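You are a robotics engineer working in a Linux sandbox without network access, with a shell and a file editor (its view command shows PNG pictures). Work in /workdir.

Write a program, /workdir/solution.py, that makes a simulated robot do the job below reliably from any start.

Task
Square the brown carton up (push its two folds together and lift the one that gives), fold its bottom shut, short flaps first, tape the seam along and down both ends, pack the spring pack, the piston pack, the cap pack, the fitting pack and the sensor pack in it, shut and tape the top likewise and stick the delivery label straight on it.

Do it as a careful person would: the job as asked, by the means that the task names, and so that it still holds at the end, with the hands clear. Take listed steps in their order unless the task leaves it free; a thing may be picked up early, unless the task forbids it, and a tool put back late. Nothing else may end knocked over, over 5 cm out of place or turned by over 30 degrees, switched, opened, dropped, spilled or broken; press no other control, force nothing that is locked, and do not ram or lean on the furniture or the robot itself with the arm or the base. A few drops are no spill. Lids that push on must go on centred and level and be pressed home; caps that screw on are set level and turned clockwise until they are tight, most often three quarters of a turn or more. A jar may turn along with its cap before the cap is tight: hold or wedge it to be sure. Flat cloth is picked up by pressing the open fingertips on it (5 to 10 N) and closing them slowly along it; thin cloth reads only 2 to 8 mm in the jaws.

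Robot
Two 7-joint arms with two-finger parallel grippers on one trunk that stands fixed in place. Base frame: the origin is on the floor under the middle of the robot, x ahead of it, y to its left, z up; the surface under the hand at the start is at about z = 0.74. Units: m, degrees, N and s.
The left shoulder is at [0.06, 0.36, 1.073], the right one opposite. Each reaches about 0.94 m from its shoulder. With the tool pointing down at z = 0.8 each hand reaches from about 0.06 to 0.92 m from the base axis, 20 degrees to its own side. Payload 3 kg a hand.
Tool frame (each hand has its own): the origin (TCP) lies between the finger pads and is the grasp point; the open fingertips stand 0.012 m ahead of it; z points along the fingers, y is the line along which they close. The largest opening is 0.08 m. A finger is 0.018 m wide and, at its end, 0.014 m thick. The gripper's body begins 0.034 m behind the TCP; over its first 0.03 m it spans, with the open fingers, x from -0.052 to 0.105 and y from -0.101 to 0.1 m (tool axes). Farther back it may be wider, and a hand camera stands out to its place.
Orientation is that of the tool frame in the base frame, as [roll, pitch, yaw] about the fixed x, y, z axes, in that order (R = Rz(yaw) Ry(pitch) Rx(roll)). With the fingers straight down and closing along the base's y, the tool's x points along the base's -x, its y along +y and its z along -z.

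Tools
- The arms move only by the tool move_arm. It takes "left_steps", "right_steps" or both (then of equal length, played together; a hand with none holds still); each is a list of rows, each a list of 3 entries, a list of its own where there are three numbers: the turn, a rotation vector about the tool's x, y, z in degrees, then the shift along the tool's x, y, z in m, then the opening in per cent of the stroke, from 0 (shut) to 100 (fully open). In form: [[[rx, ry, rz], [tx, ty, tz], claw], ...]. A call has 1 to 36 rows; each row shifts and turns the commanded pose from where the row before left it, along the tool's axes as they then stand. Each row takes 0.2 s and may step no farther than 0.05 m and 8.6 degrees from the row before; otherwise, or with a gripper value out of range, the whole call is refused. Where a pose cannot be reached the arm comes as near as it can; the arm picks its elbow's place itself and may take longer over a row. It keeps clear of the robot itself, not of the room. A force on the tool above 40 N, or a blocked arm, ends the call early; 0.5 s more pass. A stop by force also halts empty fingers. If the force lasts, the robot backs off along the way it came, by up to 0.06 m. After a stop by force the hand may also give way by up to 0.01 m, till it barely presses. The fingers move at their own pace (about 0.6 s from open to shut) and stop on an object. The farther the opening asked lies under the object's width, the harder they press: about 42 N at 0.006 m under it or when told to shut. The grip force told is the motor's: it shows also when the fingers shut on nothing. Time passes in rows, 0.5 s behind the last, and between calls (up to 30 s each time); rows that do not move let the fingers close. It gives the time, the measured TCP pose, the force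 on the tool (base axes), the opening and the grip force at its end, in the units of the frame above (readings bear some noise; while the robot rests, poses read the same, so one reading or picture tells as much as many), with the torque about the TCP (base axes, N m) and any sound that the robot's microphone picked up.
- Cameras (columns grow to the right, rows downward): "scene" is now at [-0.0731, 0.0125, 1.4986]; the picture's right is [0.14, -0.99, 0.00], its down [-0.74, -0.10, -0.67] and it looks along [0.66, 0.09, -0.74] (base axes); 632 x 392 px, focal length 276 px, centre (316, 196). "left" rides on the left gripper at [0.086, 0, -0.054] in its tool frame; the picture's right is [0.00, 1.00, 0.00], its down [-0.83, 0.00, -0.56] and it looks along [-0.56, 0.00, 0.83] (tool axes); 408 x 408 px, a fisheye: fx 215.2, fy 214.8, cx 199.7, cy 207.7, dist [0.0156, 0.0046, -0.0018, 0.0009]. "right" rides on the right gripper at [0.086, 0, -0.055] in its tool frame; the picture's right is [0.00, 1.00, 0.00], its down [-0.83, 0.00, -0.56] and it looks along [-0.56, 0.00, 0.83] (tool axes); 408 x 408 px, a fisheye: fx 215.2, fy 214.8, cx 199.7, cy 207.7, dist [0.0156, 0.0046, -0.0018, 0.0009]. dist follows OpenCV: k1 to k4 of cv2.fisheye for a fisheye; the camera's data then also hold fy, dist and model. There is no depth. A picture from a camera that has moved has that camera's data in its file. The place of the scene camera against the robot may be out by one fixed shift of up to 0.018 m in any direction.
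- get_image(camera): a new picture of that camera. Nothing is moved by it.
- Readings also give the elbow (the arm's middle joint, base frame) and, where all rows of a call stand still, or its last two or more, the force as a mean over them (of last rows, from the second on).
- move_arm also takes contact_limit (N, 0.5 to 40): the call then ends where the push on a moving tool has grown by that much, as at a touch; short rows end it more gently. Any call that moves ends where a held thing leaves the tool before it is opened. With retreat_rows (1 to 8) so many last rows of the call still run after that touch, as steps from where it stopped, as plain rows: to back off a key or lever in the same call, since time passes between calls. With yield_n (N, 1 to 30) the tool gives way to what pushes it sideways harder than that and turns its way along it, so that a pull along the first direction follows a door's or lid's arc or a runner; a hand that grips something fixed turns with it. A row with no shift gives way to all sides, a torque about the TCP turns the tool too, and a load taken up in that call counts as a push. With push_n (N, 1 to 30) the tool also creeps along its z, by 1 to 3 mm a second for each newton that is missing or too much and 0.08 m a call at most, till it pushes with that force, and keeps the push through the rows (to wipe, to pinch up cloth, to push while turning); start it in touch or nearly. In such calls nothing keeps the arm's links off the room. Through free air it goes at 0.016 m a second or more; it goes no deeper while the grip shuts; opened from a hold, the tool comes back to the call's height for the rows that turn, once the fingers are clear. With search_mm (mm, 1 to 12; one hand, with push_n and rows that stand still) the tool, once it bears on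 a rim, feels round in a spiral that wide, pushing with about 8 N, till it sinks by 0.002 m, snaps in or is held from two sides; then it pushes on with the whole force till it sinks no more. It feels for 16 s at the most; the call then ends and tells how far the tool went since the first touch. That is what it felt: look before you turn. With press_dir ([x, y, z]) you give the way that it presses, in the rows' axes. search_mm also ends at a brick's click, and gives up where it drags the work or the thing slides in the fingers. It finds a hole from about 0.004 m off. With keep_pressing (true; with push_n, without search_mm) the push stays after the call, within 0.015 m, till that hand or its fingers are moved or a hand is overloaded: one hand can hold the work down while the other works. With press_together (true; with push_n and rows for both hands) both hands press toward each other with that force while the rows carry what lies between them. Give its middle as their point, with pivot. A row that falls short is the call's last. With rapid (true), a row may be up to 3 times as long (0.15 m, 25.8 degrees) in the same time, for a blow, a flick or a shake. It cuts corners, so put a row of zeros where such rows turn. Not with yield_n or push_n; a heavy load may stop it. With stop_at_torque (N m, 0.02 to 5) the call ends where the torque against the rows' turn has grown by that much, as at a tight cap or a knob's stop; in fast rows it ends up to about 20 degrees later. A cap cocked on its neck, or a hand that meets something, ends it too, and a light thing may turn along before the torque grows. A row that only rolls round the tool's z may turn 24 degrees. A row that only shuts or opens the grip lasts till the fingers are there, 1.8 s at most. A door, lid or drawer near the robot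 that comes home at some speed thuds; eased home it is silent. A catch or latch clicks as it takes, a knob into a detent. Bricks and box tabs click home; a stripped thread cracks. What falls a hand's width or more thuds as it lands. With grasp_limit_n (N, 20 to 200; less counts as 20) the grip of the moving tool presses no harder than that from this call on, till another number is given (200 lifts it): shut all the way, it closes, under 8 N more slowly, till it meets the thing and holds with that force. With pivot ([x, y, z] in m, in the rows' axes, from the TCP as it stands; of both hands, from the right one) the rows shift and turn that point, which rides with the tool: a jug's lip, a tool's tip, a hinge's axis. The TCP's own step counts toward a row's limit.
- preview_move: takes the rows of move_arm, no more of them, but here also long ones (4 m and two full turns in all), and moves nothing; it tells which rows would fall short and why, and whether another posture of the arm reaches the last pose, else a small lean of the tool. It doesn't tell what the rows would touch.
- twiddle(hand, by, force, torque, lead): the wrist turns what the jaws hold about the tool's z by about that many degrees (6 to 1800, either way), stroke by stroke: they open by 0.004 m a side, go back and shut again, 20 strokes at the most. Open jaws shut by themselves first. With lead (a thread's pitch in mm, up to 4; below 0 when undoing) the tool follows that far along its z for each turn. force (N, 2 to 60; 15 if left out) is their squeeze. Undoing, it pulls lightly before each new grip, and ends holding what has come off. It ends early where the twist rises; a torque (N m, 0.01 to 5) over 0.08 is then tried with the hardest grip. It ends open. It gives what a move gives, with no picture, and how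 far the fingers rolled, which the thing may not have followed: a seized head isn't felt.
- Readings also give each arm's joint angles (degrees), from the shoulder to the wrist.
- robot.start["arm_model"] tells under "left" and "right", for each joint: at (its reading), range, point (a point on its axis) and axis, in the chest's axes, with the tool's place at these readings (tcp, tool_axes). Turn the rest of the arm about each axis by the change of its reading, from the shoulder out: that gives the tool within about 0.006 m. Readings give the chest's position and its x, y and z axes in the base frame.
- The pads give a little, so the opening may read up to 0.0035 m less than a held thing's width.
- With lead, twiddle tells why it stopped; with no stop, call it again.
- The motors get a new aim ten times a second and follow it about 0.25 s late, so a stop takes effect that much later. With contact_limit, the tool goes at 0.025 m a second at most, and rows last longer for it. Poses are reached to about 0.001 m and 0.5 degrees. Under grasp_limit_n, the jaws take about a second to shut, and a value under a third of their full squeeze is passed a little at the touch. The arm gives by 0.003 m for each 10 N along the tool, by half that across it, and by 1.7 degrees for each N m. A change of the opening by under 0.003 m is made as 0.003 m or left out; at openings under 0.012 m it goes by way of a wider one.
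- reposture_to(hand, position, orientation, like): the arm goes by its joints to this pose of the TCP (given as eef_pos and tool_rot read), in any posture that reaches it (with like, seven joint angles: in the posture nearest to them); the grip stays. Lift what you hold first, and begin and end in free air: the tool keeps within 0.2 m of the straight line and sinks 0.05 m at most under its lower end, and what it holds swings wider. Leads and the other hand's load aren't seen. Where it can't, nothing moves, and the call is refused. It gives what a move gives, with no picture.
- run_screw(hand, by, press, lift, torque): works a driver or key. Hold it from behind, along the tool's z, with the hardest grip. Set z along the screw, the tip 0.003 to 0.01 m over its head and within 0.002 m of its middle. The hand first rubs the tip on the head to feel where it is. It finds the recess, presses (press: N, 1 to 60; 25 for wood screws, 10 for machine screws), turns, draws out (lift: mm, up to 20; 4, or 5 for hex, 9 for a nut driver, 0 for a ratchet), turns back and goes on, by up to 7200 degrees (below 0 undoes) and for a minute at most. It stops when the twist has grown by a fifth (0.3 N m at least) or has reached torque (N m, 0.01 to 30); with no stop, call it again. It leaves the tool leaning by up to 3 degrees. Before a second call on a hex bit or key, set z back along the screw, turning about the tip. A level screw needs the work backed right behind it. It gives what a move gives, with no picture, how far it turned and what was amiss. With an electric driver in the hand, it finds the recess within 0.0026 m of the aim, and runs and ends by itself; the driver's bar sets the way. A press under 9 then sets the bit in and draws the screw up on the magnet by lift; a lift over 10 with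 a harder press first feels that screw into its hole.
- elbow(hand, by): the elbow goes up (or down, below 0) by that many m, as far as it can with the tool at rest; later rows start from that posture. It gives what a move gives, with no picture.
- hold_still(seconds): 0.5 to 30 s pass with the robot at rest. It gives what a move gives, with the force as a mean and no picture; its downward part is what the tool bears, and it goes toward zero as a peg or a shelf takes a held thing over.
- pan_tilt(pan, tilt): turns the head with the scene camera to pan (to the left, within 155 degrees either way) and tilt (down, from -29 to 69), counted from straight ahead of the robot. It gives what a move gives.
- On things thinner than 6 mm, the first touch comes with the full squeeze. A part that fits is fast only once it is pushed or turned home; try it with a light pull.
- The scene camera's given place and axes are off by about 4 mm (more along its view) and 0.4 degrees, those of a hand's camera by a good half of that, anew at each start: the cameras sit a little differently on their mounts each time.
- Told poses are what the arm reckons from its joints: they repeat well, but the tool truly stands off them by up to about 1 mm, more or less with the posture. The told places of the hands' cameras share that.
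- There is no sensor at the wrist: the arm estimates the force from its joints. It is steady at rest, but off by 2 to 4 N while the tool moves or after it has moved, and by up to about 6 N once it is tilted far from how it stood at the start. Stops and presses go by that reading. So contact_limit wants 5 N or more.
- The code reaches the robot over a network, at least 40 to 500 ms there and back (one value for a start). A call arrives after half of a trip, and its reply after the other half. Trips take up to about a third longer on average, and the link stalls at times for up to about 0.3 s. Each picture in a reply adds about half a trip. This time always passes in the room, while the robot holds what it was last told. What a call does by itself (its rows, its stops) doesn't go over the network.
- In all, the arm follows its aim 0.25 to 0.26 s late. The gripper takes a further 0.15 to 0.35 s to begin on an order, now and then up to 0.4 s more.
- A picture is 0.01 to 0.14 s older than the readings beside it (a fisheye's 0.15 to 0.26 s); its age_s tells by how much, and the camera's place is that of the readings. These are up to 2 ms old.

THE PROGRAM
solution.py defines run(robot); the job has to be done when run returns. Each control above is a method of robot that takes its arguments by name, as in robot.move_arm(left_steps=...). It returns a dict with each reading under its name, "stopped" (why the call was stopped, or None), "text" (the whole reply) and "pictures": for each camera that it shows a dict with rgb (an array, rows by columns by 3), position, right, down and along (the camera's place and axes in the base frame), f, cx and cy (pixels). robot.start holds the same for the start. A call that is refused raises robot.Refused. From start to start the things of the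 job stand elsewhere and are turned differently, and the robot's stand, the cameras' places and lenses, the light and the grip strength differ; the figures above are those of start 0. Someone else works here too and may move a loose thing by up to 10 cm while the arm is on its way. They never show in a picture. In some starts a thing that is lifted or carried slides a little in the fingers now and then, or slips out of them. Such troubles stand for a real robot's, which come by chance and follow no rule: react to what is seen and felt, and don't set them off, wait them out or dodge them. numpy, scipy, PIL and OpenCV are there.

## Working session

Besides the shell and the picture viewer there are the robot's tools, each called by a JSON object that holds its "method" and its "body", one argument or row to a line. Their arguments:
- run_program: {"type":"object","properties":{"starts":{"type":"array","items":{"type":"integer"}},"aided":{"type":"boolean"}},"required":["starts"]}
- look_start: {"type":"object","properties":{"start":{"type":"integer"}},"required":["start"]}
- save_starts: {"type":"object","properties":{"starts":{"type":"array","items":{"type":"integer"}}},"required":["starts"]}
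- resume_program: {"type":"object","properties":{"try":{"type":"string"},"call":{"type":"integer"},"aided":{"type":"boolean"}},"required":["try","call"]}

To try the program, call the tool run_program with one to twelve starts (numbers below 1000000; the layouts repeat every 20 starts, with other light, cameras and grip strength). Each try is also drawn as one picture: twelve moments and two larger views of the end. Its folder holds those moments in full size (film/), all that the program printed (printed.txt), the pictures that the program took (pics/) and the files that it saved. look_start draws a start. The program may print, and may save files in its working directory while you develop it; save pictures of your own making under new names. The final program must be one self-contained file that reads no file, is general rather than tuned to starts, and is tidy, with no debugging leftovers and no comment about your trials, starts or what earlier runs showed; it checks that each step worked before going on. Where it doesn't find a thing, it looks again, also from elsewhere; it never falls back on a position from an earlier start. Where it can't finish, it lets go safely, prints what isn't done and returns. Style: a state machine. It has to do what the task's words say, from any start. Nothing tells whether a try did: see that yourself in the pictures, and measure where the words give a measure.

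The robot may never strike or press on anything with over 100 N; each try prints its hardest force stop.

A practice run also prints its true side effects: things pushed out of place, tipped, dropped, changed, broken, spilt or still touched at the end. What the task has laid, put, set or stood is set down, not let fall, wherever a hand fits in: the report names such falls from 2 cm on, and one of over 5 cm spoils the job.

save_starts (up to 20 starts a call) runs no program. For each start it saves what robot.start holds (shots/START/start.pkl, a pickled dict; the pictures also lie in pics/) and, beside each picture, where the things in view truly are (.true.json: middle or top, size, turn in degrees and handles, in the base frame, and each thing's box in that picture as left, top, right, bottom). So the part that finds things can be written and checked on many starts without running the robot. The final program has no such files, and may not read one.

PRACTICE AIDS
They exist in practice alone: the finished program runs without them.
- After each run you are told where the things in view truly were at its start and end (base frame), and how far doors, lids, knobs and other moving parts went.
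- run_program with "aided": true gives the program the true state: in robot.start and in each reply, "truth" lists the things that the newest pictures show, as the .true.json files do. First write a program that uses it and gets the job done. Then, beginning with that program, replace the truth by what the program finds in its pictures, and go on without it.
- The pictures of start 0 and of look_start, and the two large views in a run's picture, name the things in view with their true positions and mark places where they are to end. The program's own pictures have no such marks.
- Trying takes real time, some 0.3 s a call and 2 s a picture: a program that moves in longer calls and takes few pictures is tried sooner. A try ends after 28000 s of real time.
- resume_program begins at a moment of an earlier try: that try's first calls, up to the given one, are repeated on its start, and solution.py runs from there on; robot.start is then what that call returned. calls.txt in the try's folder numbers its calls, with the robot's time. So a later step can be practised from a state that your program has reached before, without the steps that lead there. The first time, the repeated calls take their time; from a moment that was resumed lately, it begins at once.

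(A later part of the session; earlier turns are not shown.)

```bash
cd /workdir; cat dev/base0.py dev/common0.py dev/geo.py
```

```text
import math, pickle
import numpy as np
import cv2
from scipy.spatial.transform import Rotation as Rot, Slerp

def V(*a): return np.array(a, float)
def unit(v): v=np.asarray(v,float); return v/np.linalg.norm(v)
def rot(axis, deg): return Rot.from_rotvec(unit(axis)*math.radians(deg)).as_matrix()
X,Y,Z=np.eye(3)
DOWN=np.diag([-1.,1,-1])
def frame(z, x):
    z=unit(z); x=unit(np.asarray(x,float)-z*np.dot(x,z)); return np.column_stack([x,np.cross(z,x),z])
CAM_AT=V(0.086,0,-0.054); CAM_TILT=rot(Y,-34.25)
def cam_pose(eye, target, xdir):
    Rc=frame(np.asarray(target)-eye, xdir)
    R=Rc@CAM_TILT.T
    return np.asarray(eye)-R@CAM_AT, R

class Bot:
    def __init__(s, robot):
        s.r=robot; s.last=robot.start; s.cmd={}
        for h in ('left','right'): s.cmd[h]=list(s.pose(h))+[s.last[h+'_opening']]
        s.n=0
    def pose(s,h):
        return np.array(s.last[h+'_eef_pos']), Rot.from_euler('xyz',s.last[h+'_tool_rot'],degrees=True).as_matrix()
    def force(s,h): return np.array(s.last[h+'_ft_force'])
    def show(s,tag=''):
        L=s.last
        print(tag,'t=%.1f'%L['time_s'],'stop=',L.get('stopped'))
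        for h in ('left','right'):
            print('   ',h,L[h+'_eef_pos'],L[h+'_tool_rot'],'F',L[h+'_ft_force'],'T',L[h+'_torque'],'o',L[h+'_opening'],L[h+'_gripper_force'],L[h+'_joint angles'])
    def go(s, left=None, right=None, step=0.04, turn=7., soft=False, **kw):
        # each: list of (p,R,opening)
        ways={h:w for h,w in (('left',left),('right',right)) if w is not None}
        ways={h:(w if isinstance(w,list) else [w]) for h,w in ways.items()}
        n=max(len(w) for w in ways.values())
        rows={h:[] for h in ways}
        cur={h:list(s.cmd[h]) for h in ways}
        for i in range(n):
            tgt={}
            k=1
            for h,w in ways.items():
                t=list(w[min(i,len(w)-1)])+[None]*2
                t=[cur[h][j] if t[j] is None else t[j] for j in range(3)]
                tgt[h]=t
                k=max(k,math.ceil(np.linalg.norm(t[0]-cur[h][0])/step),math.ceil(np.degrees(Rot.from_matrix(cur[h][1].T@t[1]).magnitude())/turn))
            for h in ways:
                p,R,o=cur[h]; rv=Rot.from_matrix(R.T@tgt[h][1]).as_rotvec()/k; d=(tgt[h][0]-p)/k
                for j in range(k):
                    rows[h].append([np.degrees(rv).tolist(),(R.T@d).tolist(),float(np.clip(tgt[h][2]/0.08*100,0,100))])
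                    R=R@Rot.from_rotvec(rv).as_matrix()
                cur[h]=tgt[h]
        N=len(next(iter(rows.values())))
        for a in range(0,N,36):
            s.last=s.r.move_arm(**{h+'_steps':rows[h][a:a+36] for h in rows},**kw)
            if s.last['stopped']: break
        for h in ways:
            s.cmd[h]=cur[h]
            pm,Rm=s.pose(h); ep=np.linalg.norm(pm-cur[h][0]); er=np.degrees(Rot.from_matrix(Rm.T@cur[h][1]).magnitude())
            if (ep>0.012 or er>5) and not s.last['stopped']: print('OFF',h,round(ep,4),round(er,1),s.last['text'][:400].replace(chr(10),' | '))
            if s.last['stopped'] or kw.get('push_n') or kw.get('yield_n'): s.cmd[h]=list(s.pose(h))+[cur[h][2]]
        if s.last['stopped'] and not ('contact_limit' in kw or soft):
            s.show('STOP'); s.angles('STOP'); s.look('scene','sstop'); raise RuntimeError(s.last['stopped'])
        return s.last['stopped']
    def grip(s,h,o,**kw):
        s.cmd[h][2]=o
        for i in range(3):
            s.last=s.r.move_arm(**{h+'_steps':[[[0,0,0],[0,0,0],o/0.08*100]]*3},**kw)
            w=s.last[h+'_opening']
            if abs(w-o)<0.002 or s.last[h+'_gripper_force']>12: break
        print('grip',h,i,w,s.last[h+'_gripper_force'])
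        return w
    def pic(s,cam,name=None):
        r=s.r.get_image(camera=cam)
        p=r['pictures'][cam]
        if name:
            pickle.dump(dict(p,truth=r.get('truth')),open(name+'.pkl','wb'))
        return p
    def truth(s,name):
        for t in s.last.get('truth') or []:
            if t['name']==name: return t
    def angles(s,tag=''):
        out=[]
        for t in s.last.get('truth') or []:
            if 'now' in t and (abs(t['now'])<0.5 or t['name'].endswith('back wall')): pass
            elif 'now' in t: out.append('%s=%g'%(t['name'][13:].replace(' flap','').replace('bottom','B').replace('top','T').replace(' ','_'),t['now']))
            elif t['name']=='brown carton': out.append('C=%s yaw %g tilt %g'%(t['centre'],t['yaw'],t['tilt']))
        print(tag,'t=%.1f'%s.last['time_s'],(s.last.get('stopped') or '')[:60],'FL',s.last['left_ft_force'],'FR',s.last['right_ft_force'],' '.join(sorted(out)))
    def wait(s,t): s.last=s.r.hold_still(seconds=t)
    def look(s,cam,name=None):
        r=s.r.get_image(camera=cam); s.last=dict(s.last,truth=r.get('truth'))
        p=r['pictures'][cam]
        if name: pickle.dump(dict(p,truth=r.get('truth')),open(name+'.pkl','wb'))
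        return p
def tip(p,R,o=None): return (np.asarray(p)-0.012*R[:,2],R,o)
import builtins,time
_log=open('log.txt','w')
def print(*a):
    builtins.print(*a,file=_log); _log.flush()
def sd(t): return math.sin(math.radians(t))
def cd(t): return math.cos(math.radians(t))
def up(w,d): return (w[0]+d,)+tuple(w[1:])
def yawR(deg): return rot(Z,deg)@DOWN
ROLLER=V(-0.1795,-0.034,-0.002)
def gun(c,t,lam):
    u=-Z*cd(lam)-t*sd(lam); v=-t*cd(lam)+Z*sd(lam); R=np.column_stack([-u,v,np.cross(-u,v)])
    return (c-R@ROLLER,R)
def ft(b,h,tag=''):
    L=b.last; print(tag,'t=%.1f'%L['time_s'],(L.get('stopped') or '')[:50],h[0],'p',L[h+'_eef_pos'],'F',L[h+'_ft_force'],'T',L[h+'_torque'],'o',L[h+'_opening'], L['text'][L['text'].find('sound'):][:80] if 'sound' in L['text'] else '')
def repost(b,h,p,R,like):
    b.last=b.r.reposture_to(hand=h,position=list(map(float,p)),orientation=Rot.from_matrix(R).as_euler('xyz',degrees=True).tolist(),like=list(map(float,like)))
    b.cmd[h]=[np.array(p),R,b.cmd[h][2]]
def run(robot):
    import traceback
    t0=time.time()
    try: main(robot)
    except Exception: print(traceback.format_exc())
    print('real',time.time()-t0)
def turn(w,o,M):
    return (o+M@(w[0]-o),M@w[1])+tuple(w[2:])
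def T(b,n):
    return b.truth('brown carton'+(' '+n if n else ''))
def allang(b,tag):
    out=[]
    for t in b.last.get('truth') or []:
        if 'now' in t and (abs(t['now'])<0.6 or t['name'].endswith('back wall')): pass
        elif 'now' in t: out.append('%s=%g'%(t['name'][13:].replace(' flap','').replace('bottom','B').replace('top','T').replace(' ','_'),t['now']))
        elif t['name']=='brown carton': out.append('C=%s yaw %g tilt %g'%(t['centre'],t['yaw'],t['tilt']))
    print(tag,'t=%.1f'%b.last['time_s'],'FL',b.last['left_ft_force'],'FR',b.last['right_ft_force'],' '.join(sorted(out)))
def carton(b):
    for t in b.last['truth']:
        if 'carton' in t['name']: print('  ',t['name'][13:],t.get('centre'),t.get('now'),t.get('pivot'),t.get('axis'),t.get('yaw'),t.get('tilt'))
TZ=0.74
def short_pose(hinge,i,k,th,r=0.053,lean=25,o=0.08,off=0.0):
    z=-Z*cd(lean)+i*sd(lean); R=frame(z,k); s=np.sign(R[:,1]@i)
    P=hinge+r*(i*sd(th)+Z*cd(th))+(0.0105+off)*(-i*cd(th)+Z*sd(th))
    return (P-R@V(0,s*(o/2+0.007),0.0055),R,o)
def flat_pose(hinge,i,th,r=0.055,lean=20,o=0.08,off=0.0):
    R=frame(-Z*cd(lean)+i*sd(lean),-i); n=-i*cd(th)+Z*sd(th)
    P=hinge+r*(i*sd(th)+Z*cd(th))+(0.0035+off+0.009*abs(R[:,0]@n))*n
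    return (P-0.0125*R[:,2],R,o)
def long_pose(hinge,i,th,r=0.055,lean=20,o=0.08,off=0.0):
    if th>=-lean: return flat_pose(hinge,i,th,r,lean,o,off)
    R=frame(-Z*cd(lean)+i*sd(lean),-i); n=-i*cd(th)+Z*sd(th)
    E=hinge+0.08*(i*sd(th)+Z*cd(th))+0.0035*n
    return (E+(0.009+off)*R[:,0]+(0.08-r-0.0125)*R[:,2],R,o)
def gun2(c,t,lam,droop=18):
    p,R=gun(c,t,lam); return (p,R@rot(Y,-droop))
```

```bash
cd /workdir; for i in 5 7 8 9 11 12; do echo "#### ex$i"; cat dev/ex$i.py; done
```

```text
#### ex5
a=V(cd(-84),sd(-84),0); bb=np.cross(Z,a)
RR=frame(-Z,-a)
def corner(c,t): return c+a*(0.12+0.16*cd(t)+0.0035*sd(t))+Z*(0.007+0.16*sd(t))
def nest(c,t,da=0,g=0.002,ro=10,o=0.06):
    y=-a*cd(ro)+Z*sd(ro); z=-Z*cd(ro)-a*sd(ro); R=np.column_stack([np.cross(y,z),y,z])
    d=o*sd(ro)-g
    s=max(-max(d-0.0035*(1+cd(t)),0)*sd(ro)/cd(ro),-d*cd(t)/sd(t)) if t<125 else 0.006
    E=corner(c,t)+a*(s-da)-Z*d
    return (E-R@V(0,-o/2,0.0125),R,o)
def left(c,t):
    e=c-a*(0.12+0.001+0.0035*sd(t)+max(0,0.036-0.055*cd(t)/max(sd(t),0.01)))+0.0015*Z
    return (e-RR@V(-0.009,0,0.012),RR,0.045)
RO=frame(-Z,a)
def side(c,t,da=0,dz=0.009): return (corner(c,t)-a*da-dz*Z-RO@V(-0.009,0,0.012),RO,0.045)
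def main(robot):
    b=Bot(robot)
    c=V(0.562,-0.138,0.74)
    b.go(left=up(left(c,2),0.12*Z-0.005*a),right=up(side(c,2,-0.006),0.1*Z)); b.look('scene')
    b.go(left=up(left(c,2),-0.005*a),right=side(c,2,-0.006),step=0.02); allang(b,'down')
    for t,d in ((2,0.015),(2,0.026),(2.5,0.026),(3,0.026),(4,0.026),(6,0.026),(10,0.022),(20,0.014),(30,0.008),(45,0.005),(30,0),(15,0),(10,-0.01)):
        b.go(right=side(c,t,d),left=left(c,2),step=0.008); allang(b,'squeeze %g %g'%(t,d))
    b.go(right=[up(side(c,10,-0.02),0.08*Z),up(nest(c,10,-0.02),0.08*Z),nest(c,10,-0.02,0.012,15),nest(c,10,0,0.012,15)]); allang(b,'nest')
    for t0_,t1 in ((10,30),(30,50),(50,60),(60,70),(70,80),(80,90)):
        ts=np.arange(t0_+2,t1+1,2)
        b.go(right=[nest(c,t,0.005,np.interp(t,[10,40,80,90],[0.012,0.004,0.002,-0.004]),15) for t in ts],left=[left(c,t) for t in ts]); allang(b,'lift %d'%t1)
    b.look('scene','s0')
    b.go(left=up(left(c,90),-0.03*a)); allang(b,'left off')
    b.go(left=up(left(c,90),-0.2*a+0.25*Z))
    cc=lambda t: c+a*np.interp(t,[120,170],[0,0.16])
    for t0_,t1 in ((90,105),(105,120),(120,135),(135,150),(150,165),(165,174)):
        ts=np.arange(t0_+3,t1+1,3)
        b.go(right=[nest(cc(t),t,0.002,np.interp(t,[90,120],[-0.004,-0.002]),np.interp(t,[110,150],[15,4]),np.interp(t,[120,150],[0.06,0.06])) for t in ts]); allang(b,'over %d'%t1)
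        if t1 in (135,174): b.look('scene','s%d'%t1)
    cc=lambda t: c+a*np.interp(t,[120,170],[0.06,0.16])
    for t0_,t1 in ((174,150),(150,135),(135,120),(120,105),(105,90)):
        ts=np.arange(t0_-3,t1-1,-3)
        b.go(right=[nest(cc(t),t,-0.01,0.0,4) for t in ts]); allang(b,'back %d'%t1)
    b.go(right=up(nest(cc(90),90,-0.01,0,4),0.1*Z+0.1*a)); b.look('scene','s2'); allang(b,'released')
#### ex7
def carton(b):
    for t in b.last['truth']:
        if 'carton' in t['name']: print('  ',t['name'][13:],t.get('centre'),t.get('now'),t.get('pivot'),t.get('axis'),t.get('yaw'),t.get('tilt'))
def main(robot):
    b=Bot(robot)
    c=V(0.566,-0.161,0.74); a=V(cd(-84),sd(-84),0); f=np.cross(Z,a); t=74.2
    s=a*cd(t)+Z*sd(t)
    B=c+0.16*s+0.00525*Z           # middle of the back wall
    P=B-f*(0.1305-0.022)
    R=frame(f,-a)
    b.go(right=[(V(0.55,-0.3,1.1),DOWN),(V(0.5,-0.6,1.1),DOWN)],left=[(V(0.55,0.15,1.08),yawR(-84)),(V(0.5,-0.1,1.08),yawR(-84),0.04)])
    b.go(left=[(P-0.05*f+0.1*Z,frame(f-Z,-a)),(P-0.05*f,R)]); b.show('before'); b.look('scene','s0')
    b.go(left=(P,R),step=0.02); allang(b,'in')
    b.grip('left',0,grasp_limit_n=60); allang(b,'grip')
    W=[]
    for th in (0,15,30,45,60,75,90):
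        z=0.74+0.24*sd(th)+0.16*cd(th)+0.04
        W.append((V(np.interp(th,[0,90],[P[0],0.62]),np.interp(th,[0,90],[P[1],-0.13]),z),rot(-a,th)@R))
    b.go(left=W[:2],step=0.02); b.look('scene','s1'); allang(b,'lifted')
    b.go(left=W[2:],step=0.03); allang(b,'hanging'); b.wait(1); b.show('hang')
    R2=frame(-Z,-X); C=V(0.62,-0.13,0)
    P2=C+0.08*sd(t)*Y+0.00175*Y-0.08*cd(t)*(-X)*1+Z*(0.74+0.261-0.022)
    b.go(left=(P2+0.03*Z,R2)); allang(b,'yawed')
    b.go(left=(P2,R2),step=0.006); allang(b,'down'); b.show()
    b.grip('left',0.04)
    b.go(left=(P2+0.06*Z,R2)); b.go(left=(P2+0.06*Z+0.2*Y,R2)); b.look('scene','s2'); allang(b,'free'); carton(b)
#### ex8
def main(robot):
    b=Bot(robot); b.cmd['left'][2]=0
    b.look('scene')
    C=V(0.618,-0.131,0.922)
    def pinch(s,t,th,o=None,r=0.060):
        H=C+s*0.08*(X*cd(t)+Y*sd(t))-(s<0)*0.065*X; d=Z*cd(th)-s*Y*sd(th); n=s*Y*cd(th)+Z*sd(th)
        return (H+r*d+0.00175*n,frame(-d,-X),o)
    b.go(right=[up(pinch(-1,74,0,0.04),0.07*Z-0.1*Y),up(pinch(-1,74,0,0.04),0.06*Z)]); b.show()
    b.go(right=pinch(-1,74,0),step=0.02); allang(b,'in')
    b.grip('right',0,grasp_limit_n=60)
    def TT(): print('      T',b.last['left_torque'],b.last['right_torque'])
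    b.go(left=pinch(1,90,0),right=pinch(-1,90,0),step=0.01); allang(b,'square'); TT()
    for th in (-10,-20,-40,-60,-80,-90,-75,-60,-45):
        ts=np.linspace(b.__dict__.get('th',0),th,5)[1:]; b.th=th
        b.go(left=[pinch(1,90,t) for t in ts],right=[pinch(-1,90,t) for t in ts]); allang(b,'splay %d'%th); TT()
        if th==-90: b.look('scene','s0'); b.show()
    b.go(left=[pinch(1,90,-45,0.03)]*3,right=[pinch(-1,90,-45,0.03)]*3); allang(b,'open')
    b.go(left=pinch(1,90,-45,0.03,0.16),right=pinch(-1,90,-45,0.03,0.16)); b.look('scene','s1'); allang(b,'free'); carton(b)
#### ex9
def main(robot):
    b=Bot(robot)
    C=V(0.617,-0.131,0.918)
    def both(th,off=0.0,**k):
        return dict(left=flat_pose(C-0.12*X,X,th,off=off,**k),right=flat_pose(C+0.12*X,-X,th,off=off,**k))
    def sweep(t0,t1,**k):
        W=[both(t,r=np.interp(t,[70,100],[0.055,0.04]),**k) for t in np.linspace(t0,t1,2+int(abs(t1-t0)/8))]
        b.go(left=[w['left'] for w in W],right=[w['right'] for w in W],step=0.012); allang(b,'fold %d'%t1)
    G=both(0,0.012)
    b.go(left=[(V(0.5,0.12,1.1),DOWN,0.08),up(G['left'],0.08*Z)],right=[(V(0.65,-0.4,1.1),yawR(60),0.08),(V(0.7,-0.3,1.1),yawR(150),0.08),up(G['right'],0.08*Z)])
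    b.go(**G,step=0.02); b.look('scene','s0'); allang(b,'beside'); b.show()
    sweep(0,20); sweep(20,45); sweep(45,70); sweep(70,90); b.show()
    sweep(90,30); sweep(30,90)
    for i in range(3): b.wait(6); allang(b,'hold')
    sweep(90,30); b.wait(5); b.look('scene'); allang(b,'rest')
    sweep(30,100); b.look('scene','s1'); sweep(100,30)
    G=both(30)
    b.go(left=[up(G['left'],0.1*Z),(V(0.5,0.15,1.1),yawR(-45))],right=[up(G['right'],0.1*Z),(V(0.65,-0.4,1.1),yawR(90))]); b.look('scene','s9'); allang(b,'free')
#### ex11
def main(robot):
    b=Bot(robot)
    C=V(0.6125,-0.133,0.922); a=V(cd(4),sd(4),0); w=V(-sd(4),cd(4),0)
    RH=frame(-Z*cd(45)+w*sd(45),w)
    def H(dz,back=0.0): return (C-0.022*w+dz*Z-RH@V(-0.019,0,-0.034)-back*RH[:,2],RH,0.0)
    def F(th,off=0.0,r=0.048): return long_pose(C+0.08*w-0.045*a,-w,th,r=r,lean=50,off=off)
    def G(th,off=0.0,r=0.048): return long_pose(C-0.08*w+0.045*a,w,th,r=r,lean=50,off=off)
    b.go(right=[(V(0.6,-0.35,1.12),yawR(0),0.0),(V(0.6,-0.25,1.12),yawR(-60)),H(0.12)],left=[(V(0.55,0.2,1.05),yawR(-80)),up(F(-46,0.03),0.03*w+0.04*Z),F(-46,0.02)])
    b.go(right=H(0.07)); b.look('scene','s0'); allang(b,'above')
    for dz in (0.05,0.04,0.03,0.02,0.01,0.004,0.0):
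        b.go(right=H(dz),step=0.006); allang(b,'H %g'%dz)
    b.look('scene','s1'); b.show()
    t0=-46
    for t in (-10,10,25,40,55):
        b.go(left=[F(x) for x in np.linspace(t0,t,5)[1:]],step=0.012); allang(b,'F %d'%t); t0=t
    b.look('scene','s2')
    b.go(right=H(0.0,0.09),step=0.02); allang(b,'H out')
    for t in (70,85,90):
        b.go(left=[F(x) for x in np.linspace(t0,t,3)[1:]],step=0.012); allang(b,'F %d'%t); t0=t
    b.look('scene','s3')
    # right long flap, camera up
    def G(th,off=0.0,r=0.05):
        n=-w*cd(th)+Z*sd(th); R=frame(-Z*cd(50)+w*sd(50),w)
        P=C-0.08*w+0.045*a+r*(w*sd(th)+Z*cd(th))+(0.0035+off+0.009*abs(R[:,0]@n))*n
        return (P-0.0125*R[:,2],R,0.08)
    b.go(right=[up(H(0.0,0.09),-0.12*w+0.02*Z),up(G(-46,0.03),-0.05*w+0.03*Z),G(-46,0.02)]); b.look('scene','s4'); allang(b,'G beside')
    t0=-46
    for t in (-10,25,55,75,90):
        b.go(right=[G(x) for x in np.linspace(t0,t,5)[1:]],step=0.012); allang(b,'G %d'%t); t0=t
    b.look('scene','s5'); b.show()
    b.go(left=[F(x) for x in (80,70,60,50,40)]+[F(30,0.02),up(F(30,0.02),0.1*w+0.05*Z)],right=[G(x) for x in (80,70,60,50,40)]+[G(30,0.02),up(G(30,0.02),-0.1*w+0.05*Z)],step=0.02)
    b.look('scene','s6'); allang(b,'free'); carton(b)
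#### ex12
def main(robot):
    b=Bot(robot)
    C=V(0.6145,-0.140,0.9255); a=V(cd(5.6),sd(5.6),0); w=V(-sd(5.6),cd(5.6),0)
    RL=frame(-Z*cd(25)+a*sd(25),-a)
    def K(dz,o,s=-0.085): return (C+s*a+dz*Z-RL@V(0.009,0,0.0125),RL,o)
    u=V(cd(5),sd(5),0); g=V(0.644,-0.528,0.767)-0.037*u-0.016*np.cross(Z,u); R=frame(-Z,-u)
    b.go(left=[(V(0.52,0.05,1.1),yawR(-40),0.08),K(0.10,0.08)],right=[(V(0.62,-0.42,1.05),yawR(-30),0.05),(g+0.15*Z,R,0.05)])
    b.go(right=[(g+0.03*Z,R),(g,R)]); b.grip('right',0,grasp_limit_n=200); ft(b,'right','gripped')
    b.go(right=(g+0.02*Z,R),step=0.005); b.go(right=(g+0.3*Z,R)); ft(b,'right','lifted')
    b.look('scene')
    for dz,o in ((0.055,0.08),(0.04,0.07),(0.025,0.06),(0.012,0.055),(0.004,0.055),(0,0.055),(-0.003,0.055)):
        b.go(left=K(dz,o),step=0.008); allang(b,'K %g'%dz)
    b.look('scene','s0'); b.look('left','s1')
    c=C+0.15*a-0.055*Z
    b.go(right=[gun(c-0.25*w+0.1*Z,-a,10),gun(c+0.1*Z,-a,10),gun(c,-a,10)]); b.show(); b.look('scene','s2'); allang(b,'ready'); print(b.truth('red tape gun'))
    b.look('left','s3')
```

```bash
cd /workdir; for i in 13 14 15 17 18 19 21; do echo "#### ex$i"; cat dev/ex$i.py; done
```

```text
#### ex13
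def main(robot):
    b=Bot(robot); b.cmd['right'][2]=0; b.cmd['left'][2]=0.055
    C=V(0.6145,-0.1405,0.9255); a=V(cd(5.6),sd(5.6),0); w=V(-sd(5.6),cd(5.6),0)
    RL=frame(-Z*cd(25)+a*sd(25),-a)
    def K(dz,o,s=-0.085): return (C+s*a+dz*Z-RL@V(0.009,0,0.0125),RL,o)
    b.go(left=K(-0.008,0.055),step=0.004)
    c=C+0.15*a-0.055*Z
    p,R=b.cmd['right'][:2]
    b.go(right=[(p-0.08*Z,R),gun2(V(0.66,-0.38,0.88),-a,5),gun2(c-0.15*w+0.01*a,-a,5),gun2(c,-a,5)]); b.look('scene'); allang(b,'ready'); print(b.truth('red tape gun'))
    def G(s,dz,lam): return gun2(C+s*a+dz*Z,-a,lam)
    for s in (0.135,0.130,0.125):
        b.go(right=G(s,-0.055,5),step=0.004); ft(b,'right','wall %g'%s)
    print(b.truth('red tape gun'))
    for dz in (-0.04,-0.02,-0.005):
        b.go(right=G(0.125,dz,5),step=0.006); ft(b,'right','up %g'%dz)
    for s,dz in ((0.122,0.004),(0.117,0.008),(0.10,0.007),(0.08,0.007),(0.05,0.007)):
        b.go(right=G(s,dz,8),step=0.006); ft(b,'right','top %g'%s)
    b.look('scene','s0'); allang(b,'top'); print(b.truth('red tape gun'))
    b.go(left=[K(0.03,0.055),up(K(0.08,0.055),-0.03*a+0.1*w)]); allang(b,'left off')
    b.go(left=cam_pose(C+0.2*w+0.06*Z+0.02*a,C+0.08*a,w+Z)); b.look('left','s1'); b.look('scene','s2'); allang(b,'looked'); b.show()
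    print([t for t in b.last['truth'] if 'tape' in t['name']])
#### ex14
def main(robot):
    b=Bot(robot); b.cmd['right'][2]=0; b.cmd['left'][2]=0.08
    C=V(0.6145,-0.1405,0.9255); a=V(cd(5.6),sd(5.6),0); w=V(-sd(5.6),cd(5.6),0)
    def G(s,dz,lam): return gun2(C+s*a+dz*Z,-a,lam)
    b.cmd['right'][:2]=G(0.05,0.007,8)
    def F(off): return long_pose(C+0.08*w+0.02*a-0.0035*Z,-w,90,r=0.025,lean=35,off=off)
    p,R=b.cmd['left'][:2]
    b.go(left=[(p+0.08*w+0.1*Z,R),(p+0.08*w+0.15*Z,DOWN),(p+0.06*w+0.15*Z,yawR(-70)),up(F(0.04),0.05*w),F(0.01)])
    b.go(left=F(-0.007),step=0.005); allang(b,'held')
    for s,dz,lam in ((-0.05,0.007,10),(-0.10,0.007,20),(-0.120,0.007,30),(-0.126,0.004,35),(-0.129,-0.003,40),(-0.129,-0.015,48),(-0.129,-0.035,48),(-0.129,-0.055,48),(-0.129,-0.07,48)):
        b.go(right=G(s,dz,lam),step=0.008,turn=3); ft(b,'right','go %g %g'%(s,dz))
    b.look('scene','s0'); allang(b,'down'); b.show()
    for lam in (42,36,30,24):
        b.go(right=G(-0.129,-0.07,lam),turn=3); ft(b,'right','tilt %g'%lam)
    b.look('scene','s1'); allang(b,'tilted'); print(b.truth('red tape gun'))
    for s in (-0.14,-0.16,-0.19):
        b.go(right=G(s,-0.07,24),step=0.008); ft(b,'right','off %g'%s)
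    b.look('scene','s2'); allang(b,'off')
    b.go(right=gun2(V(0.55,-0.38,0.92),-a,10),step=0.02); ft(b,'right','away'); b.look('scene','s3'); allang(b,'away')
    b.go(left=up(F(0.05),0.1*w)); b.wait(2); b.look('scene','s4'); allang(b,'free')
#### ex15
def main(robot):
    b=Bot(robot); b.cmd['right'][2]=0; b.cmd['left'][2]=0.08
    C=V(0.6145,-0.1405,0.9255); a=V(cd(5.6),sd(5.6),0); w=V(-sd(5.6),cd(5.6),0)
    def G(s,dz,lam): return gun2(C+s*a+dz*Z,-a,lam)
    b.cmd['right'][:2]=G(-0.10,0.007,20)
    def F(off): return long_pose(C+0.08*w+0.02*a-0.0035*Z,-w,90,r=0.025,lean=35,off=off)
    b.cmd['left'][:2]=F(-0.007)[:2]
    C=C+0.063*a
    b.go(left=F(-0.009),right=G(-0.10,0.007,20),step=0.008); C=C-0.003*a; b.go(left=F(-0.011)); b.look('scene'); allang(b,'dragged'); print(b.truth('brown carton left wall'),C-0.1218*a)
    for s,dz,lam in ((-0.123,0.007,20),(-0.144,0.008,40),(-0.144,-0.012,82)):
        b.go(right=G(s,dz,lam),step=0.008,turn=5); ft(b,'right','go %g %g'%(s,dz))
    s=-0.132
    for dz in (-0.012,-0.03,-0.05):
        b.go(right=G(s,dz,82),step=0.004); ft(b,'right','down %g'%dz)
    b.look('scene','s0'); allang(b,'down'); print(b.truth('red tape gun'))
    b.go(right=[G(-0.145,-0.05,82),up(G(-0.145,-0.05,82),-0.055*w)],step=0.01); ft(b,'right','side'); b.look('scene','s1')
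    b.go(right=[G(-0.145,-0.05,82),G(-0.143,-0.055,30)],step=0.01); ft(b,'right','tilt')
    b.go(right=G(-0.136,-0.055,30),step=0.003); ft(b,'right','blade')
    b.go(right=[G(-0.15,-0.055,30),up(G(-0.15,-0.055,30),-0.055*w)],step=0.01); ft(b,'right','side'); b.look('scene','s2')
    b.go(right=[up(G(-0.17,-0.055,30),-0.15*w),up(G(-0.1,-0.055,10),-0.25*w)],step=0.02); ft(b,'right','side'); b.look('scene','s3'); allang(b,'side')
#### ex17
def flip_pose(C,w,a,side,phi,gap,beta=None,o=0.08):
    if beta is None: beta=np.interp(phi,[-180,-90,-30,0],[-8,0,0,10])
    R=frame(-side*w,Z*cd(phi)+a*sd(phi))@rot(Y,-beta)
    reach=0.0125*abs(R[:,2]@w)+0.009*abs(R[:,0]@w)
    return (C+side*w*(0.0835+gap+reach),R,o)
def st(b,tag,name=None):
    if name: b.look('scene',name)
    L=b.last
    t=T(b,'back wall') or T(b,'left wall') or T(b,'right wall') or {}
    print(tag,'t=%.1f'%L['time_s'],'L',L['left_eef_pos'],L['left_ft_force'],'R',L['right_eef_pos'],L['right_ft_force'],t.get('name','')[13:],t.get('centre'),t.get('axis'))
def main(robot):
    b=Bot(robot); b.look('scene')
    C=V(0.675,-0.135,0.865); a=V(cd(5.4),sd(5.4),0); w=np.cross(Z,a)
    def both(C,phi,gap,beta=None): return dict(left=flip_pose(C,w,a,1,phi,gap,beta),right=flip_pose(C,w,a,-1,phi,gap,beta))
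    g=-0.009
    b.go(**both(C,-180,0.015)); b.go(**both(C,-180,g),step=0.01); st(b,'squeeze')
    C2=V(0.62,-0.15,0.95)
    b.go(**both(C+0.03*Z,-180,g),step=0.01); st(b,'lift1'); b.go(**both(C2,-180,g),step=0.02); st(b,'lift','s0')
    p0=-180
    for i,p1 in enumerate((-150,-120,-90,-45,0)):
        W=[both(C2,ph,g) for ph in np.linspace(p0,p1,2+(p1-p0)//6)[1:]]; p0=p1
        b.go(left=[x['left'] for x in W],right=[x['right'] for x in W]); st(b,'roll %d'%p1,'s%d'%(i+1))
    C3=V(0.62,-0.15,0.85)
    b.go(**both(C3,0,g),step=0.02); st(b,'low')
    for be in (15,20,25,30):
        b.go(**both(C3,0,g,be)); st(b,'beta %d'%be)
    C3[2]=0.80
    b.go(**both(C3,0,g,30),step=0.01); st(b,'down','s6'); b.show()
    b.go(**both(C3,0,0.03,30),step=0.01); b.go(**both(C3+0.2*Z,0,0.1,30)); b.look('scene','s7'); allang(b,'free'); carton(b)
#### ex18
def main(robot):
    b=Bot(robot); b.cmd['left'][2]=b.cmd['right'][2]=0.08
    a=V(cd(5.5),sd(5.5),0); w=np.cross(Z,a); C=V(0.6195,-0.152,0.844)
    (pl,Rl),(pr,Rr)=b.pose('left'),b.pose('right')
    b.go(left=[(pl+0.05*w+0.01*Z,Rl),(pl+0.08*w+0.2*Z,Rl)],right=[(pr-0.05*w+0.01*Z,Rr),(pr-0.08*w+0.2*Z,Rr)])
    def pinch(s,th,o=None,r=0.060,C=C):
        H=C+s*0.08*w+s*0.034*a; d=Z*cd(th)-s*w*sd(th); n=s*w*cd(th)+Z*sd(th)
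        return (H+r*d+0.00175*n,frame(-d,-a),o)
    b.go(left=[up(pinch(1,0,0.04),0.07*Z+0.1*w),up(pinch(1,0,0.04),0.06*Z)],right=[up(pinch(-1,0,0.04),0.07*Z-0.1*w),up(pinch(-1,0,0.04),0.06*Z)]); b.look('scene'); b.show()
    b.go(left=pinch(1,0),right=pinch(-1,0),step=0.02); allang(b,'in')
    b.go(left=[pinch(1,0,0)]*4,right=[pinch(-1,0,0)]*4,grasp_limit_n=60); allang(b,'grip'); b.show()
    def both(ths,lift): return dict(left=[pinch(1,t,C=C+l*Z) for t,l in zip(ths,lift)],right=[pinch(-1,t,C=C+l*Z) for t,l in zip(ths,lift)])
    ts=np.arange(-5,-91,-5); b.go(**both(ts,np.interp(-ts,[30,80],[0,0.08]))); b.look('scene','s0'); allang(b,'splayed'); b.show()
    ts=np.arange(-85,-44,5); b.go(**both(ts,np.interp(-ts,[50,85],[0.0,0.08]))); allang(b,'back')
    b.go(left=[pinch(1,-45,0.03)]*4,right=[pinch(-1,-45,0.03)]*4); allang(b,'open')
    b.go(left=pinch(1,-45,0.03,0.16),right=pinch(-1,-45,0.03,0.16))
    b.go(left=(V(0.55,0.2,1.02),DOWN,0.08),right=(V(0.55,-0.45,1.05),DOWN,0.08)); b.look('scene','s1'); allang(b,'free'); carton(b)
#### ex19
PACKS=[('spring pack',0.045,0.032),('piston pack',0.05,0.03),('cap pack',0.046,0.042),('fitting pack',0.042,0.03),('sensor pack',0.04,0.036)]
def main(robot):
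    b=Bot(robot)
    a=V(cd(5.5),sd(5.5),0); w=np.cross(Z,a); C=V(0.619,-0.151,0.0); be=22
    def put(s,gam,floor,wd,h,lat=-0.015,o=0.0):
        R=rot(w,-gam)@frame(-Z*cd(be)-w*sd(be),-w)
        return (C+s*a+lat*w+Z*(floor+0.004+(h-0.003)*cd(gam)+wd/2*abs(sd(gam))),R,o)
    plans=[[(-0.031,-28,0.80),(-0.031,-28,0.76),(-0.042,-28,0.747)],
           [(0,0,0.80),(0.01,0,0.785),(0.01,0,0.747),(-0.029,-18,0.747)],
           [(0,0,0.80),(0.015,0,0.785),(0.015,0,0.744)],
           [(0,0,0.82),(0.015,0,0.80),(0.015,0,0.786)],
           [(-0.017,-15,0.83),(-0.027,-15,0.815),(-0.027,-15,0.777)]]
    for k,((n,wd,h),plan) in enumerate(zip(PACKS,plans)):
      for attempt in range(3):
        b.go(left=(V(0.55,0.16,1.02),DOWN,0.08)); b.look('left'); t=b.truth(n); print(n,t['centre'],t['yaw'],t['tilt'])
        x,y,_=t['centre']; e=V(cd(t['yaw']),sd(t['yaw']),0); e=e if e@V(-1,-0.3,0)>0 else -e
        R=frame(-Z*cd(be)+e*sd(be),e); p=V(x,y,0.74+h-0.003); ex=0
        if n=='sensor pack': R=frame(-Z*cd(8)+e*sd(8),e); ex=0.025*sd(14)
        if n=='cap pack': R=frame(-Z,e); p[2]=0.785; ex=0.045*sd(22)+0.003
        b.go(left=[(V(x,y,1.0),R,0.08),(p+0.04*Z,R)]); b.go(left=(p,R),step=0.015)
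        b.grip('left',0,grasp_limit_n=25)
        W=[put(q[0],q[1],q[2]+ex,wd,h) for q in plan]
        if b.go(left=[(p+0.03*Z,R),(V(x,y,0.98),R),(W[0][0]*V(1,1,0)+0.98*Z,W[0][1]),W[0]],soft=True): print('LOST',b.last['stopped']); continue
        b.go(left=W[1:],step=0.01); ft(b,'left',n+' down'); print('    ',b.last['left_joint angles'])
        b.grip('left',wd+0.01)
        b.go(left=[up(W[-1][:2],0.02*Z),up(W[0][:2],0.02*Z),(W[0][0]*V(1,1,0)+1.02*Z,W[0][1])],step=0.025)
        break
    b.go(left=cam_pose(C+V(0,0,1.05)+0.02*w,C+0.75*Z,w*0.3-a)); b.look('left','s5')
    for t in b.last['truth']:
        if t['name'].endswith('pack'): d=V(*t['centre'])-C; print(t['name'],round(d@a,3),round(d@w,3),t['centre'][2],t['yaw'],t['tilt'],t['foot_top_z'])
    print(b.truth('brown carton inside'))
    L=V(0.75,0.157,0.815)
    b.go(left=[(V(0.55,0.16,1.02),DOWN,0.08),cam_pose(L+V(-0.17,0.0,0.12),L,-X)]); b.look('left','s6')
    b.go(left=cam_pose(L+V(-0.05,0.17,0.04),L-0.04*X,Y-Z)); b.look('left','s7'); print(b.truth('delivery label'),b.truth('label feeder'))
    b.go(left=(V(0.55,0.2,1.05),DOWN,0.08)); b.look('scene','s8')
#### ex21
def tail(b): t=b.last['text']; print('   TEXT',t[t.find('left_elbow'):].replace('\n',' | ')[-900:]); print(list(b.last.keys()))
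def lab(b,tag): t=b.truth('delivery label'); print(tag,'t=%.1f'%b.last['time_s'],b.last['stopped'],b.last['left_eef_pos'],b.last['left_ft_force'],b.last['left_opening'],t and (t['centre'],t['yaw'],t['tilt'],t['foot_top_z']))
def main(robot):
    b=Bot(robot)
    b.go(right=(V(1.0,-0.19,1.15),DOWN)); tail(b); b.cmd['right'][:2]=b.pose('right')
    b.go(right=(V(0.55,-0.3,1.05),DOWN)); tail(b)
    R=yawR(-88); p=V(0.558,0.215,0.787); q=V(0.5,0.39,0.789)
    b.go(left=[(p+0.1*Z,R,0.07),(p+0.02*Z,R),(p,R)]); b.grip('left',0,grasp_limit_n=25)
    b.go(left=[(p+0.08*Z,R),(q+0.08*Z,R),(q+0.01*Z,R),(q,R)]); b.grip('left',0.07); b.go(left=(q+0.15*Z,R))
    E=V(0.632,0.215,0.815); f=X; al=45
    R=frame(f*cd(al)-Z*sd(al),Y); n=f*sd(al)+Z*cd(al)
    def low(dx,dz,o): return (E+dx*f+dz*Z+o/2*n-0.0125*R[:,2],R,o)
    def see(name):
        b.look('left',name+'l'); b.look('right',name+'r')
    b.go(left=[up(low(-0.04,-0.01,0.04),-0.04*R[:,2]+0.05*Z),low(-0.04,-0.01,0.04)],right=[(V(0.6,-0.15,1.0),yawR(60)),cam_pose(E+V(0,-0.2,0.09),E+0.02*X,-Y+Z*-1)]); see('s0'); lab(b,'before'); b.show()
    b.go(left=low(-0.006,-0.012,0.04),step=0.01); lab(b,'under')
    b.go(left=low(-0.006,0.001,0.04),step=0.005); see('s1'); lab(b,'lifted')
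    b.go(left=[low(-0.006,0.001,o) for o in (0.03,0.02,0.01,0.0,0.0,0.0,0.0,0.0)],grasp_limit_n=20); see('s2'); lab(b,'shut')
    for i,(dx,dz) in enumerate(((-0.012,0.012),(-0.03,0.035),(-0.06,0.07),(-0.1,0.11))):
        b.go(left=low(dx,dz,0),step=0.008); see('s%d'%(3+i)); lab(b,'pull')
```

```bash
cd /workdir; cat dev/kin.py dev/coll.py dev/cam.py dev/crop.py dev/mont.py; cat last; cat /tmp/lay.py; ls runs | tail -5; ls runs/050*
```

```text
import pickle, math, numpy as np
from scipy.spatial.transform import Rotation as Rot
_s=pickle.load(open('/workdir/shots/0/start.pkl','rb'))
CH=np.array([0,0,1.073])
def _rm(a,t):
    K=np.array([[0,-a[2],a[1]],[a[2],0,-a[0]],[-a[1],a[0],0]]); return np.eye(3)+math.sin(t)*K+(1-math.cos(t))*K@K
class Arm:
    def __init__(s,h):
        m=_s['arm_model'][h]; s.h=h
        s.q0=np.array(m['at']); s.lo,s.hi=np.array(m['range']).T
        s.pt=np.array(m['point'])+CH; s.ax=np.array(m['axis']); s.ax/=np.linalg.norm(s.ax,axis=1)[:,None]
        s.tcp=np.array(m['tcp'])+CH; s.R=Rot.from_matrix(np.array(m['tool_axes']).T).as_matrix()
    def fk(s,q):
        R=np.eye(3); t=np.zeros(3); P=[];A=[]
        for i in range(7):
            P.append(R@s.pt[i]+t); A.append(R@s.ax[i])
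            M=_rm(s.ax[i],math.radians(q[i]-s.q0[i])); t=R@(s.pt[i]-M@s.pt[i])+t; R=R@M
        return R@s.tcp+t,R@s.R,np.array(P),np.array(A)
    def ik(s,p,R,q,it=60,pref=None,w=0.0):
        q=np.array(q,float)
        for _ in range(it):
            p1,R1,P,A=s.fk(q)
            e=np.r_[p-p1,0.3*Rot.from_matrix(R@R1.T).as_rotvec()]
            J=np.vstack([np.cross(A,p1-P).T,0.3*A.T])
            n=np.linalg.norm(e)
            if n<2e-4 and not w: break
            if n>0.08: e*=0.08/n
            free=np.ones(7,bool)
            for k in range(3):
                Jf=J*free; Ji=Jf.T@np.linalg.inv(Jf@Jf.T+1e-4*np.eye(6)); d=np.degrees(Ji@e)
                if w:
                    mid=(s.lo+s.hi)/2; x=(q-mid)/((s.hi-s.lo)/2)
                    g=-20*x**7*w+(0 if pref is None else 0.1*w*(pref-q))
                    d+=((np.eye(7)-Ji@Jf)@(g*free))
                bad=((q+d<s.lo+1)&(d<0))|((q+d>s.hi-1)&(d>0))
                if not (bad&free).any(): break
                free&=~bad
            q=np.clip(q+d*free,s.lo+1,s.hi-1)
        p1,R1,P,A=s.fk(q)
        return q,np.linalg.norm(p-p1)+0.3*Rot.from_matrix(R@R1.T).magnitude()
    def margin(s,q): return np.minimum(q-s.lo,s.hi-q).min()
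    def solutions(s,p,R,n=30,seed=0):
        rng=np.random.default_rng(seed); out=[]
        for i in range(n):
            q=s.q0+rng.normal(size=7)*[40,25,40,20,60,40,90] if i else s.q0
            q,e=s.ik(p,R,np.clip(q,s.lo+5,s.hi-5),40)
            if e>2e-3: continue
            q,e=s.ik(p,R,q,30,w=1); q,e=s.ik(p,R,q)
            if e<1e-3 and all(np.abs(q-o).max()>25 for o in out): out.append(q)
        return sorted(out,key=lambda q:-s.margin(q))
    def follow(s,poses,q,w=0.5,name=''):
        """continue from q through the poses; prints worst error, margin, lowest elbow and wrist"""
        p0,R0,_,_=s.fk(q); worst=0; mg=99; le=lw=9; Q=[]
        for t in poses:
            p,R=t[0],t[1]
            rv=Rot.from_matrix(R0.T@R).as_rotvec(); k=max(1,math.ceil(np.linalg.norm(p-p0)/0.04),math.ceil(np.degrees(np.linalg.norm(rv))/8))
            for j in range(1,k+1):
                pp=p0+(p-p0)*j/k; RR=R0@Rot.from_rotvec(rv*j/k).as_matrix()
                q,e=s.ik(pp,RR,q,3,w=w); q,e=s.ik(pp,RR,q,15)
                P=s.fk(q)[2]; worst=max(worst,e); mg=min(mg,s.margin(q)); le=min(le,P[3,2]); lw=min(lw,P[4,2])
            p0,R0=p,R; Q.append(q)
        if name: print('%-28s %s err %.4f margin %3.0f elbow z %.2f wrist z %.2f q'%(name,s.h[0],worst,mg,le,lw),np.round(q).astype(int))
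        return q,worst,mg,Q
ARM={h:Arm(h) for h in ('left','right')}
def V(*a): return np.array(a, float)
def unit(v): v=np.asarray(v,float); return v/np.linalg.norm(v)
def rot(axis, deg): return Rot.from_rotvec(unit(axis)*math.radians(deg)).as_matrix()
X,Y,Z=np.eye(3)
def frame(z, x):
    z=unit(z); x=unit(np.asarray(x,float)-z*np.dot(x,z)); return np.column_stack([x,np.cross(z,x),z])
def sd(t): return math.sin(math.radians(t))
def cd(t): return math.cos(math.radians(t))
from kin import *
def boxpts(x,y,z,d=0.008):
    g=[np.linspace(a,b,max(2,int(np.ceil((b-a)/d))+1)) for a,b in (x,y,z)]
    P=np.stack(np.meshgrid(*g,indexing='ij'),-1).reshape(-1,3)
    m=np.zeros(len(P),bool)
    for i,(a,b) in enumerate((x,y,z)): m|=np.isclose(P[:,i],a)|np.isclose(P[:,i],b)
    return P[m]
PARTS=dict(body=np.vstack([boxpts((-.019,.019),(-.101,.101),(-.1,-.034)),boxpts((-.032,.032),(-.06,.06),(-.105,-.065))]),
 block=boxpts((-.052,-.028),(-.017,.017),(-.078,-.042)),cam=np.vstack([boxpts((.078,.107),(-.014,.014),(-.077,-.047)),boxpts((.02,.08),(-.008,.008),(-.09,-.07))]))
def seg(a,b,n=6): return a+np.linspace(0,1,n)[:,None]*(b-a)
def parts(h,q,o):
    p,R,P,A=ARM[h].fk(q); out={k:(v@R.T+p,0) for k,v in PARTS.items()}
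    f=np.vstack([boxpts((-.009,.009),(o/2,o/2+.013),(-.005,.0125)),boxpts((-.009,.009),(o/2,o/2+.025),(-.034,-.018))])
    out['fing']=(np.vstack([f,f*[1,-1,1]])@R.T+p,0)
    an=np.linspace(0,2*np.pi,24); ring=np.array([[.044*np.cos(t),.044*np.sin(t),z] for t in an for z in np.arange(-.17,-.1,.013)])
    out['l7']=(ring@R.T+p,0)
    j7=p-.207*R[:,2]; j6=P[5]+A[5]*((j7-P[5])@A[5])
    out['l6']=(np.vstack([seg(j7+.01*R[:,2],j7-.02*R[:,2]),seg(j7,j6),seg(j6-.04*A[5],j6+.04*A[5])]),.052)
    out['l5']=(seg(j6,P[3],10),.06)
    return out
def rect(o,u,v,ur,vr): return (o,u,v,ur,vr)
def drect(P,r):
    o,u,v,ur,vr=r; Q=P-o; a=Q@u; b=Q@v; n=Q@np.cross(u,v)
    return np.sqrt((a-np.clip(a,*ur))**2+(b-np.clip(b,*vr))**2+n**2)
def panels(C,a,long=-46,short=0):
    w=np.cross(Z,a); out={}
    for s,n in ((1,'L'),(-1,'R')):
        out['wall'+n]=rect(C+s*.0818*w,a,Z,(-.12,.12),(0,.104))
        out['flap'+n]=rect(C+s*.0818*w+.104*Z,a,Z*cd(long)-s*w*sd(long),(-.12,.12),(0,.08))
    for s,n in ((1,'F'),(-1,'N')):
        out['wall'+n]=rect(C+s*.1218*a,w,Z,(-.08,.08),(0,.1))
        out['flap'+n]=rect(C+s*.1218*a+.1*Z,w,Z*cd(short)-s*a*sd(short),(-.08,.08),(0,.08))
    return out
def clear(h,q,o,pan,n=3):
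    res=[]
    for k,(P,r) in parts(h,q,o).items():
        for m,rc in pan.items(): res.append((round((drect(P,rc).min()-r-.0018)*1000),k+'-'+m))
    return sorted(res)[:n]
import numpy as np, cv2, pickle, json
from PIL import Image, ImageDraw
def project(pic, P):
    P=np.asarray(P,float)-pic['position']
    x,y,z=P@pic['right'],P@pic['down'],P@pic['along']
    if 'dist' in pic:
        r=np.hypot(x,y)+1e-12; t=np.arctan2(r,z); k=pic['dist']; t2=t*t
        d=t*(1+t2*(k[0]+t2*(k[1]+t2*(k[2]+t2*k[3]))))/r
        return np.stack([pic['cx']+pic['f']*x*d,pic['cy']+pic['fy']*y*d],-1)
    z=np.maximum(z,1e-6)
    return np.stack([pic['cx']+pic['f']*x/z,pic['cy']+pic['f']*y/z],-1)
def ray(pic,uv):
    uv=np.asarray(uv,float)
    x=(uv[...,0]-pic['cx'])/pic['f']; y=(uv[...,1]-pic['cy'])/pic.get('fy',pic['f'])
    if 'dist' in pic:
        d=np.hypot(x,y)+1e-12; t=d.copy(); k=pic['dist']
        for _ in range(8):
            t2=t*t; t=d/(1+t2*(k[0]+t2*(k[1]+t2*(k[2]+t2*k[3]))))
        s=np.sin(t)/d; x,y,z=x*s,y*s,np.cos(t)
    else: z=np.ones_like(x)
    v=x[...,None]*pic['right']+y[...,None]*pic['down']+z[...,None]*pic['along']
    return v/np.linalg.norm(v,axis=-1,keepdims=True)
def load(f):
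    if f.endswith('.pkl'): return pickle.load(open(f,'rb'))
    d=json.load(open(f[:-4]+'.json'))
    for k in ('position','right','down','along','dist'):
        if k in d: d[k]=np.array(d[k])
    d['rgb']=np.array(Image.open(f).convert('RGB')); return d
def plane(pic,o,u,v,ur,vr,res,grid=0.01,gain=1.5):
    # image right = u, image up = v
    us=np.arange(ur[0],ur[1],res); vs=np.arange(vr[1],vr[0],-res)
    P=np.asarray(o)+us[None,:,None]*np.asarray(u)+vs[:,None,None]*np.asarray(v)
    m=project(pic,P).astype(np.float32)
    im=cv2.remap(pic['rgb'],m[...,0],m[...,1],cv2.INTER_CUBIC)
    im=Image.fromarray(np.clip(im*gain,0,255).astype(np.uint8)); d=ImageDraw.Draw(im,'RGBA')
    if grid:
        for i in range(int(np.ceil(ur[0]/grid)),int(ur[1]/grid)+1):
            x=(i*grid-ur[0])/res; d.line([x,0,x,im.height],fill=(0,255,255,110 if i%5==0 else 35))
            if i%2==0: d.text((x+2,2),'%d'%round(i*grid*1000),fill=(255,255,0))
        for i in range(int(np.ceil(vr[0]/grid)),int(vr[1]/grid)+1):
            y=(vr[1]-i*grid)/res; d.line([0,y,im.width,y],fill=(0,255,255,110 if i%5==0 else 35))
            if i%2==0: d.text((2,y+2),'%d'%round(i*grid*1000),fill=(255,255,0))
    return im
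def stack(ims,cols):
    w=max(i.width for i in ims);h=max(i.height for i in ims)
    M=Image.new('RGB',(w*min(cols,len(ims)),h*((len(ims)+cols-1)//cols)))
    for k,i in enumerate(ims): M.paste(i,((k%cols)*w,(k//cols)*h))
    return M
import sys,pickle,cv2,numpy as np
# crop.py x0 y0 x1 y1 scale cols files
x0,y0,x1,y1=map(int,sys.argv[1:5]); s=float(sys.argv[5]); c=int(sys.argv[6]); I=[]
for f in sys.argv[7:]:
    a=pickle.load(open(f,'rb'))['rgb'] if f.endswith('pkl') else cv2.imread(f)[...,::-1]
    a=cv2.resize(np.clip(a[y0:y1,x0:x1]*1.5,0,255).astype(np.uint8),None,fx=s,fy=s,interpolation=cv2.INTER_CUBIC)
    cv2.putText(a,f.split('/')[-1],(3,12),0,0.45,(255,255,0)); I.append(a)
while len(I)%c: I.append(0*I[0])
cv2.imwrite('/workdir/v/a.png',np.vstack([np.hstack(I[i:i+c]) for i in range(0,len(I),c)])[...,::-1])
import sys,pickle,numpy as np
from PIL import Image,ImageDraw
def load(f):
    if f.endswith('.pkl'): return Image.fromarray(pickle.load(open(f,'rb'))['rgb'])
    return Image.open(f).convert('RGB')
out,scale,cols=sys.argv[1],float(sys.argv[2]),int(sys.argv[3])
fs=sys.argv[4:]
ims=[load(f) for f in fs]
ims=[i.resize((int(i.width*scale),int(i.height*scale)),Image.LANCZOS) for i in ims]
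w=max(i.width for i in ims);h=max(i.height for i in ims)
M=Image.new('RGB',(w*min(cols,len(ims)),h*((len(ims)+cols-1)//cols)))
for k,i in enumerate(ims):
    ImageDraw.Draw(i).text((4,4),fs[k].split('/')[-1],fill=(255,255,0))
    M.paste(i,((k%cols)*w,(k//cols)*h))
M.save(out)
#!/bin/bash
ls -d /workdir/runs/* | tail -${1:-1}
import json,glob,numpy as np,math
from PIL import Image,ImageDraw
S=420
ims=[]
for k in range(20):
    T={}
    for f in glob.glob(f'shots/{k}/pics/*.true.json'):
        d=json.load(open(f)); d=d if isinstance(d,list) else d.get('things',d)
        for t in d: T[t['name']]=t
    if k==0: print(json.dumps(T['spring pack'])); print(list(T))
    print(k,{n[:3]:(round(t.get('centre',t.get('top'))[0],3),round(t.get('centre',t.get('top'))[1],3),t.get('yaw')) for n,t in T.items() if n.endswith('pack') or n in('brown carton','label feeder')})
046_start13
047_start13
048_start13
049_start13
050_start0
calls.txt
film
film.png
log.txt
pics
printed.txt
solution.py
sstop.pkl
```

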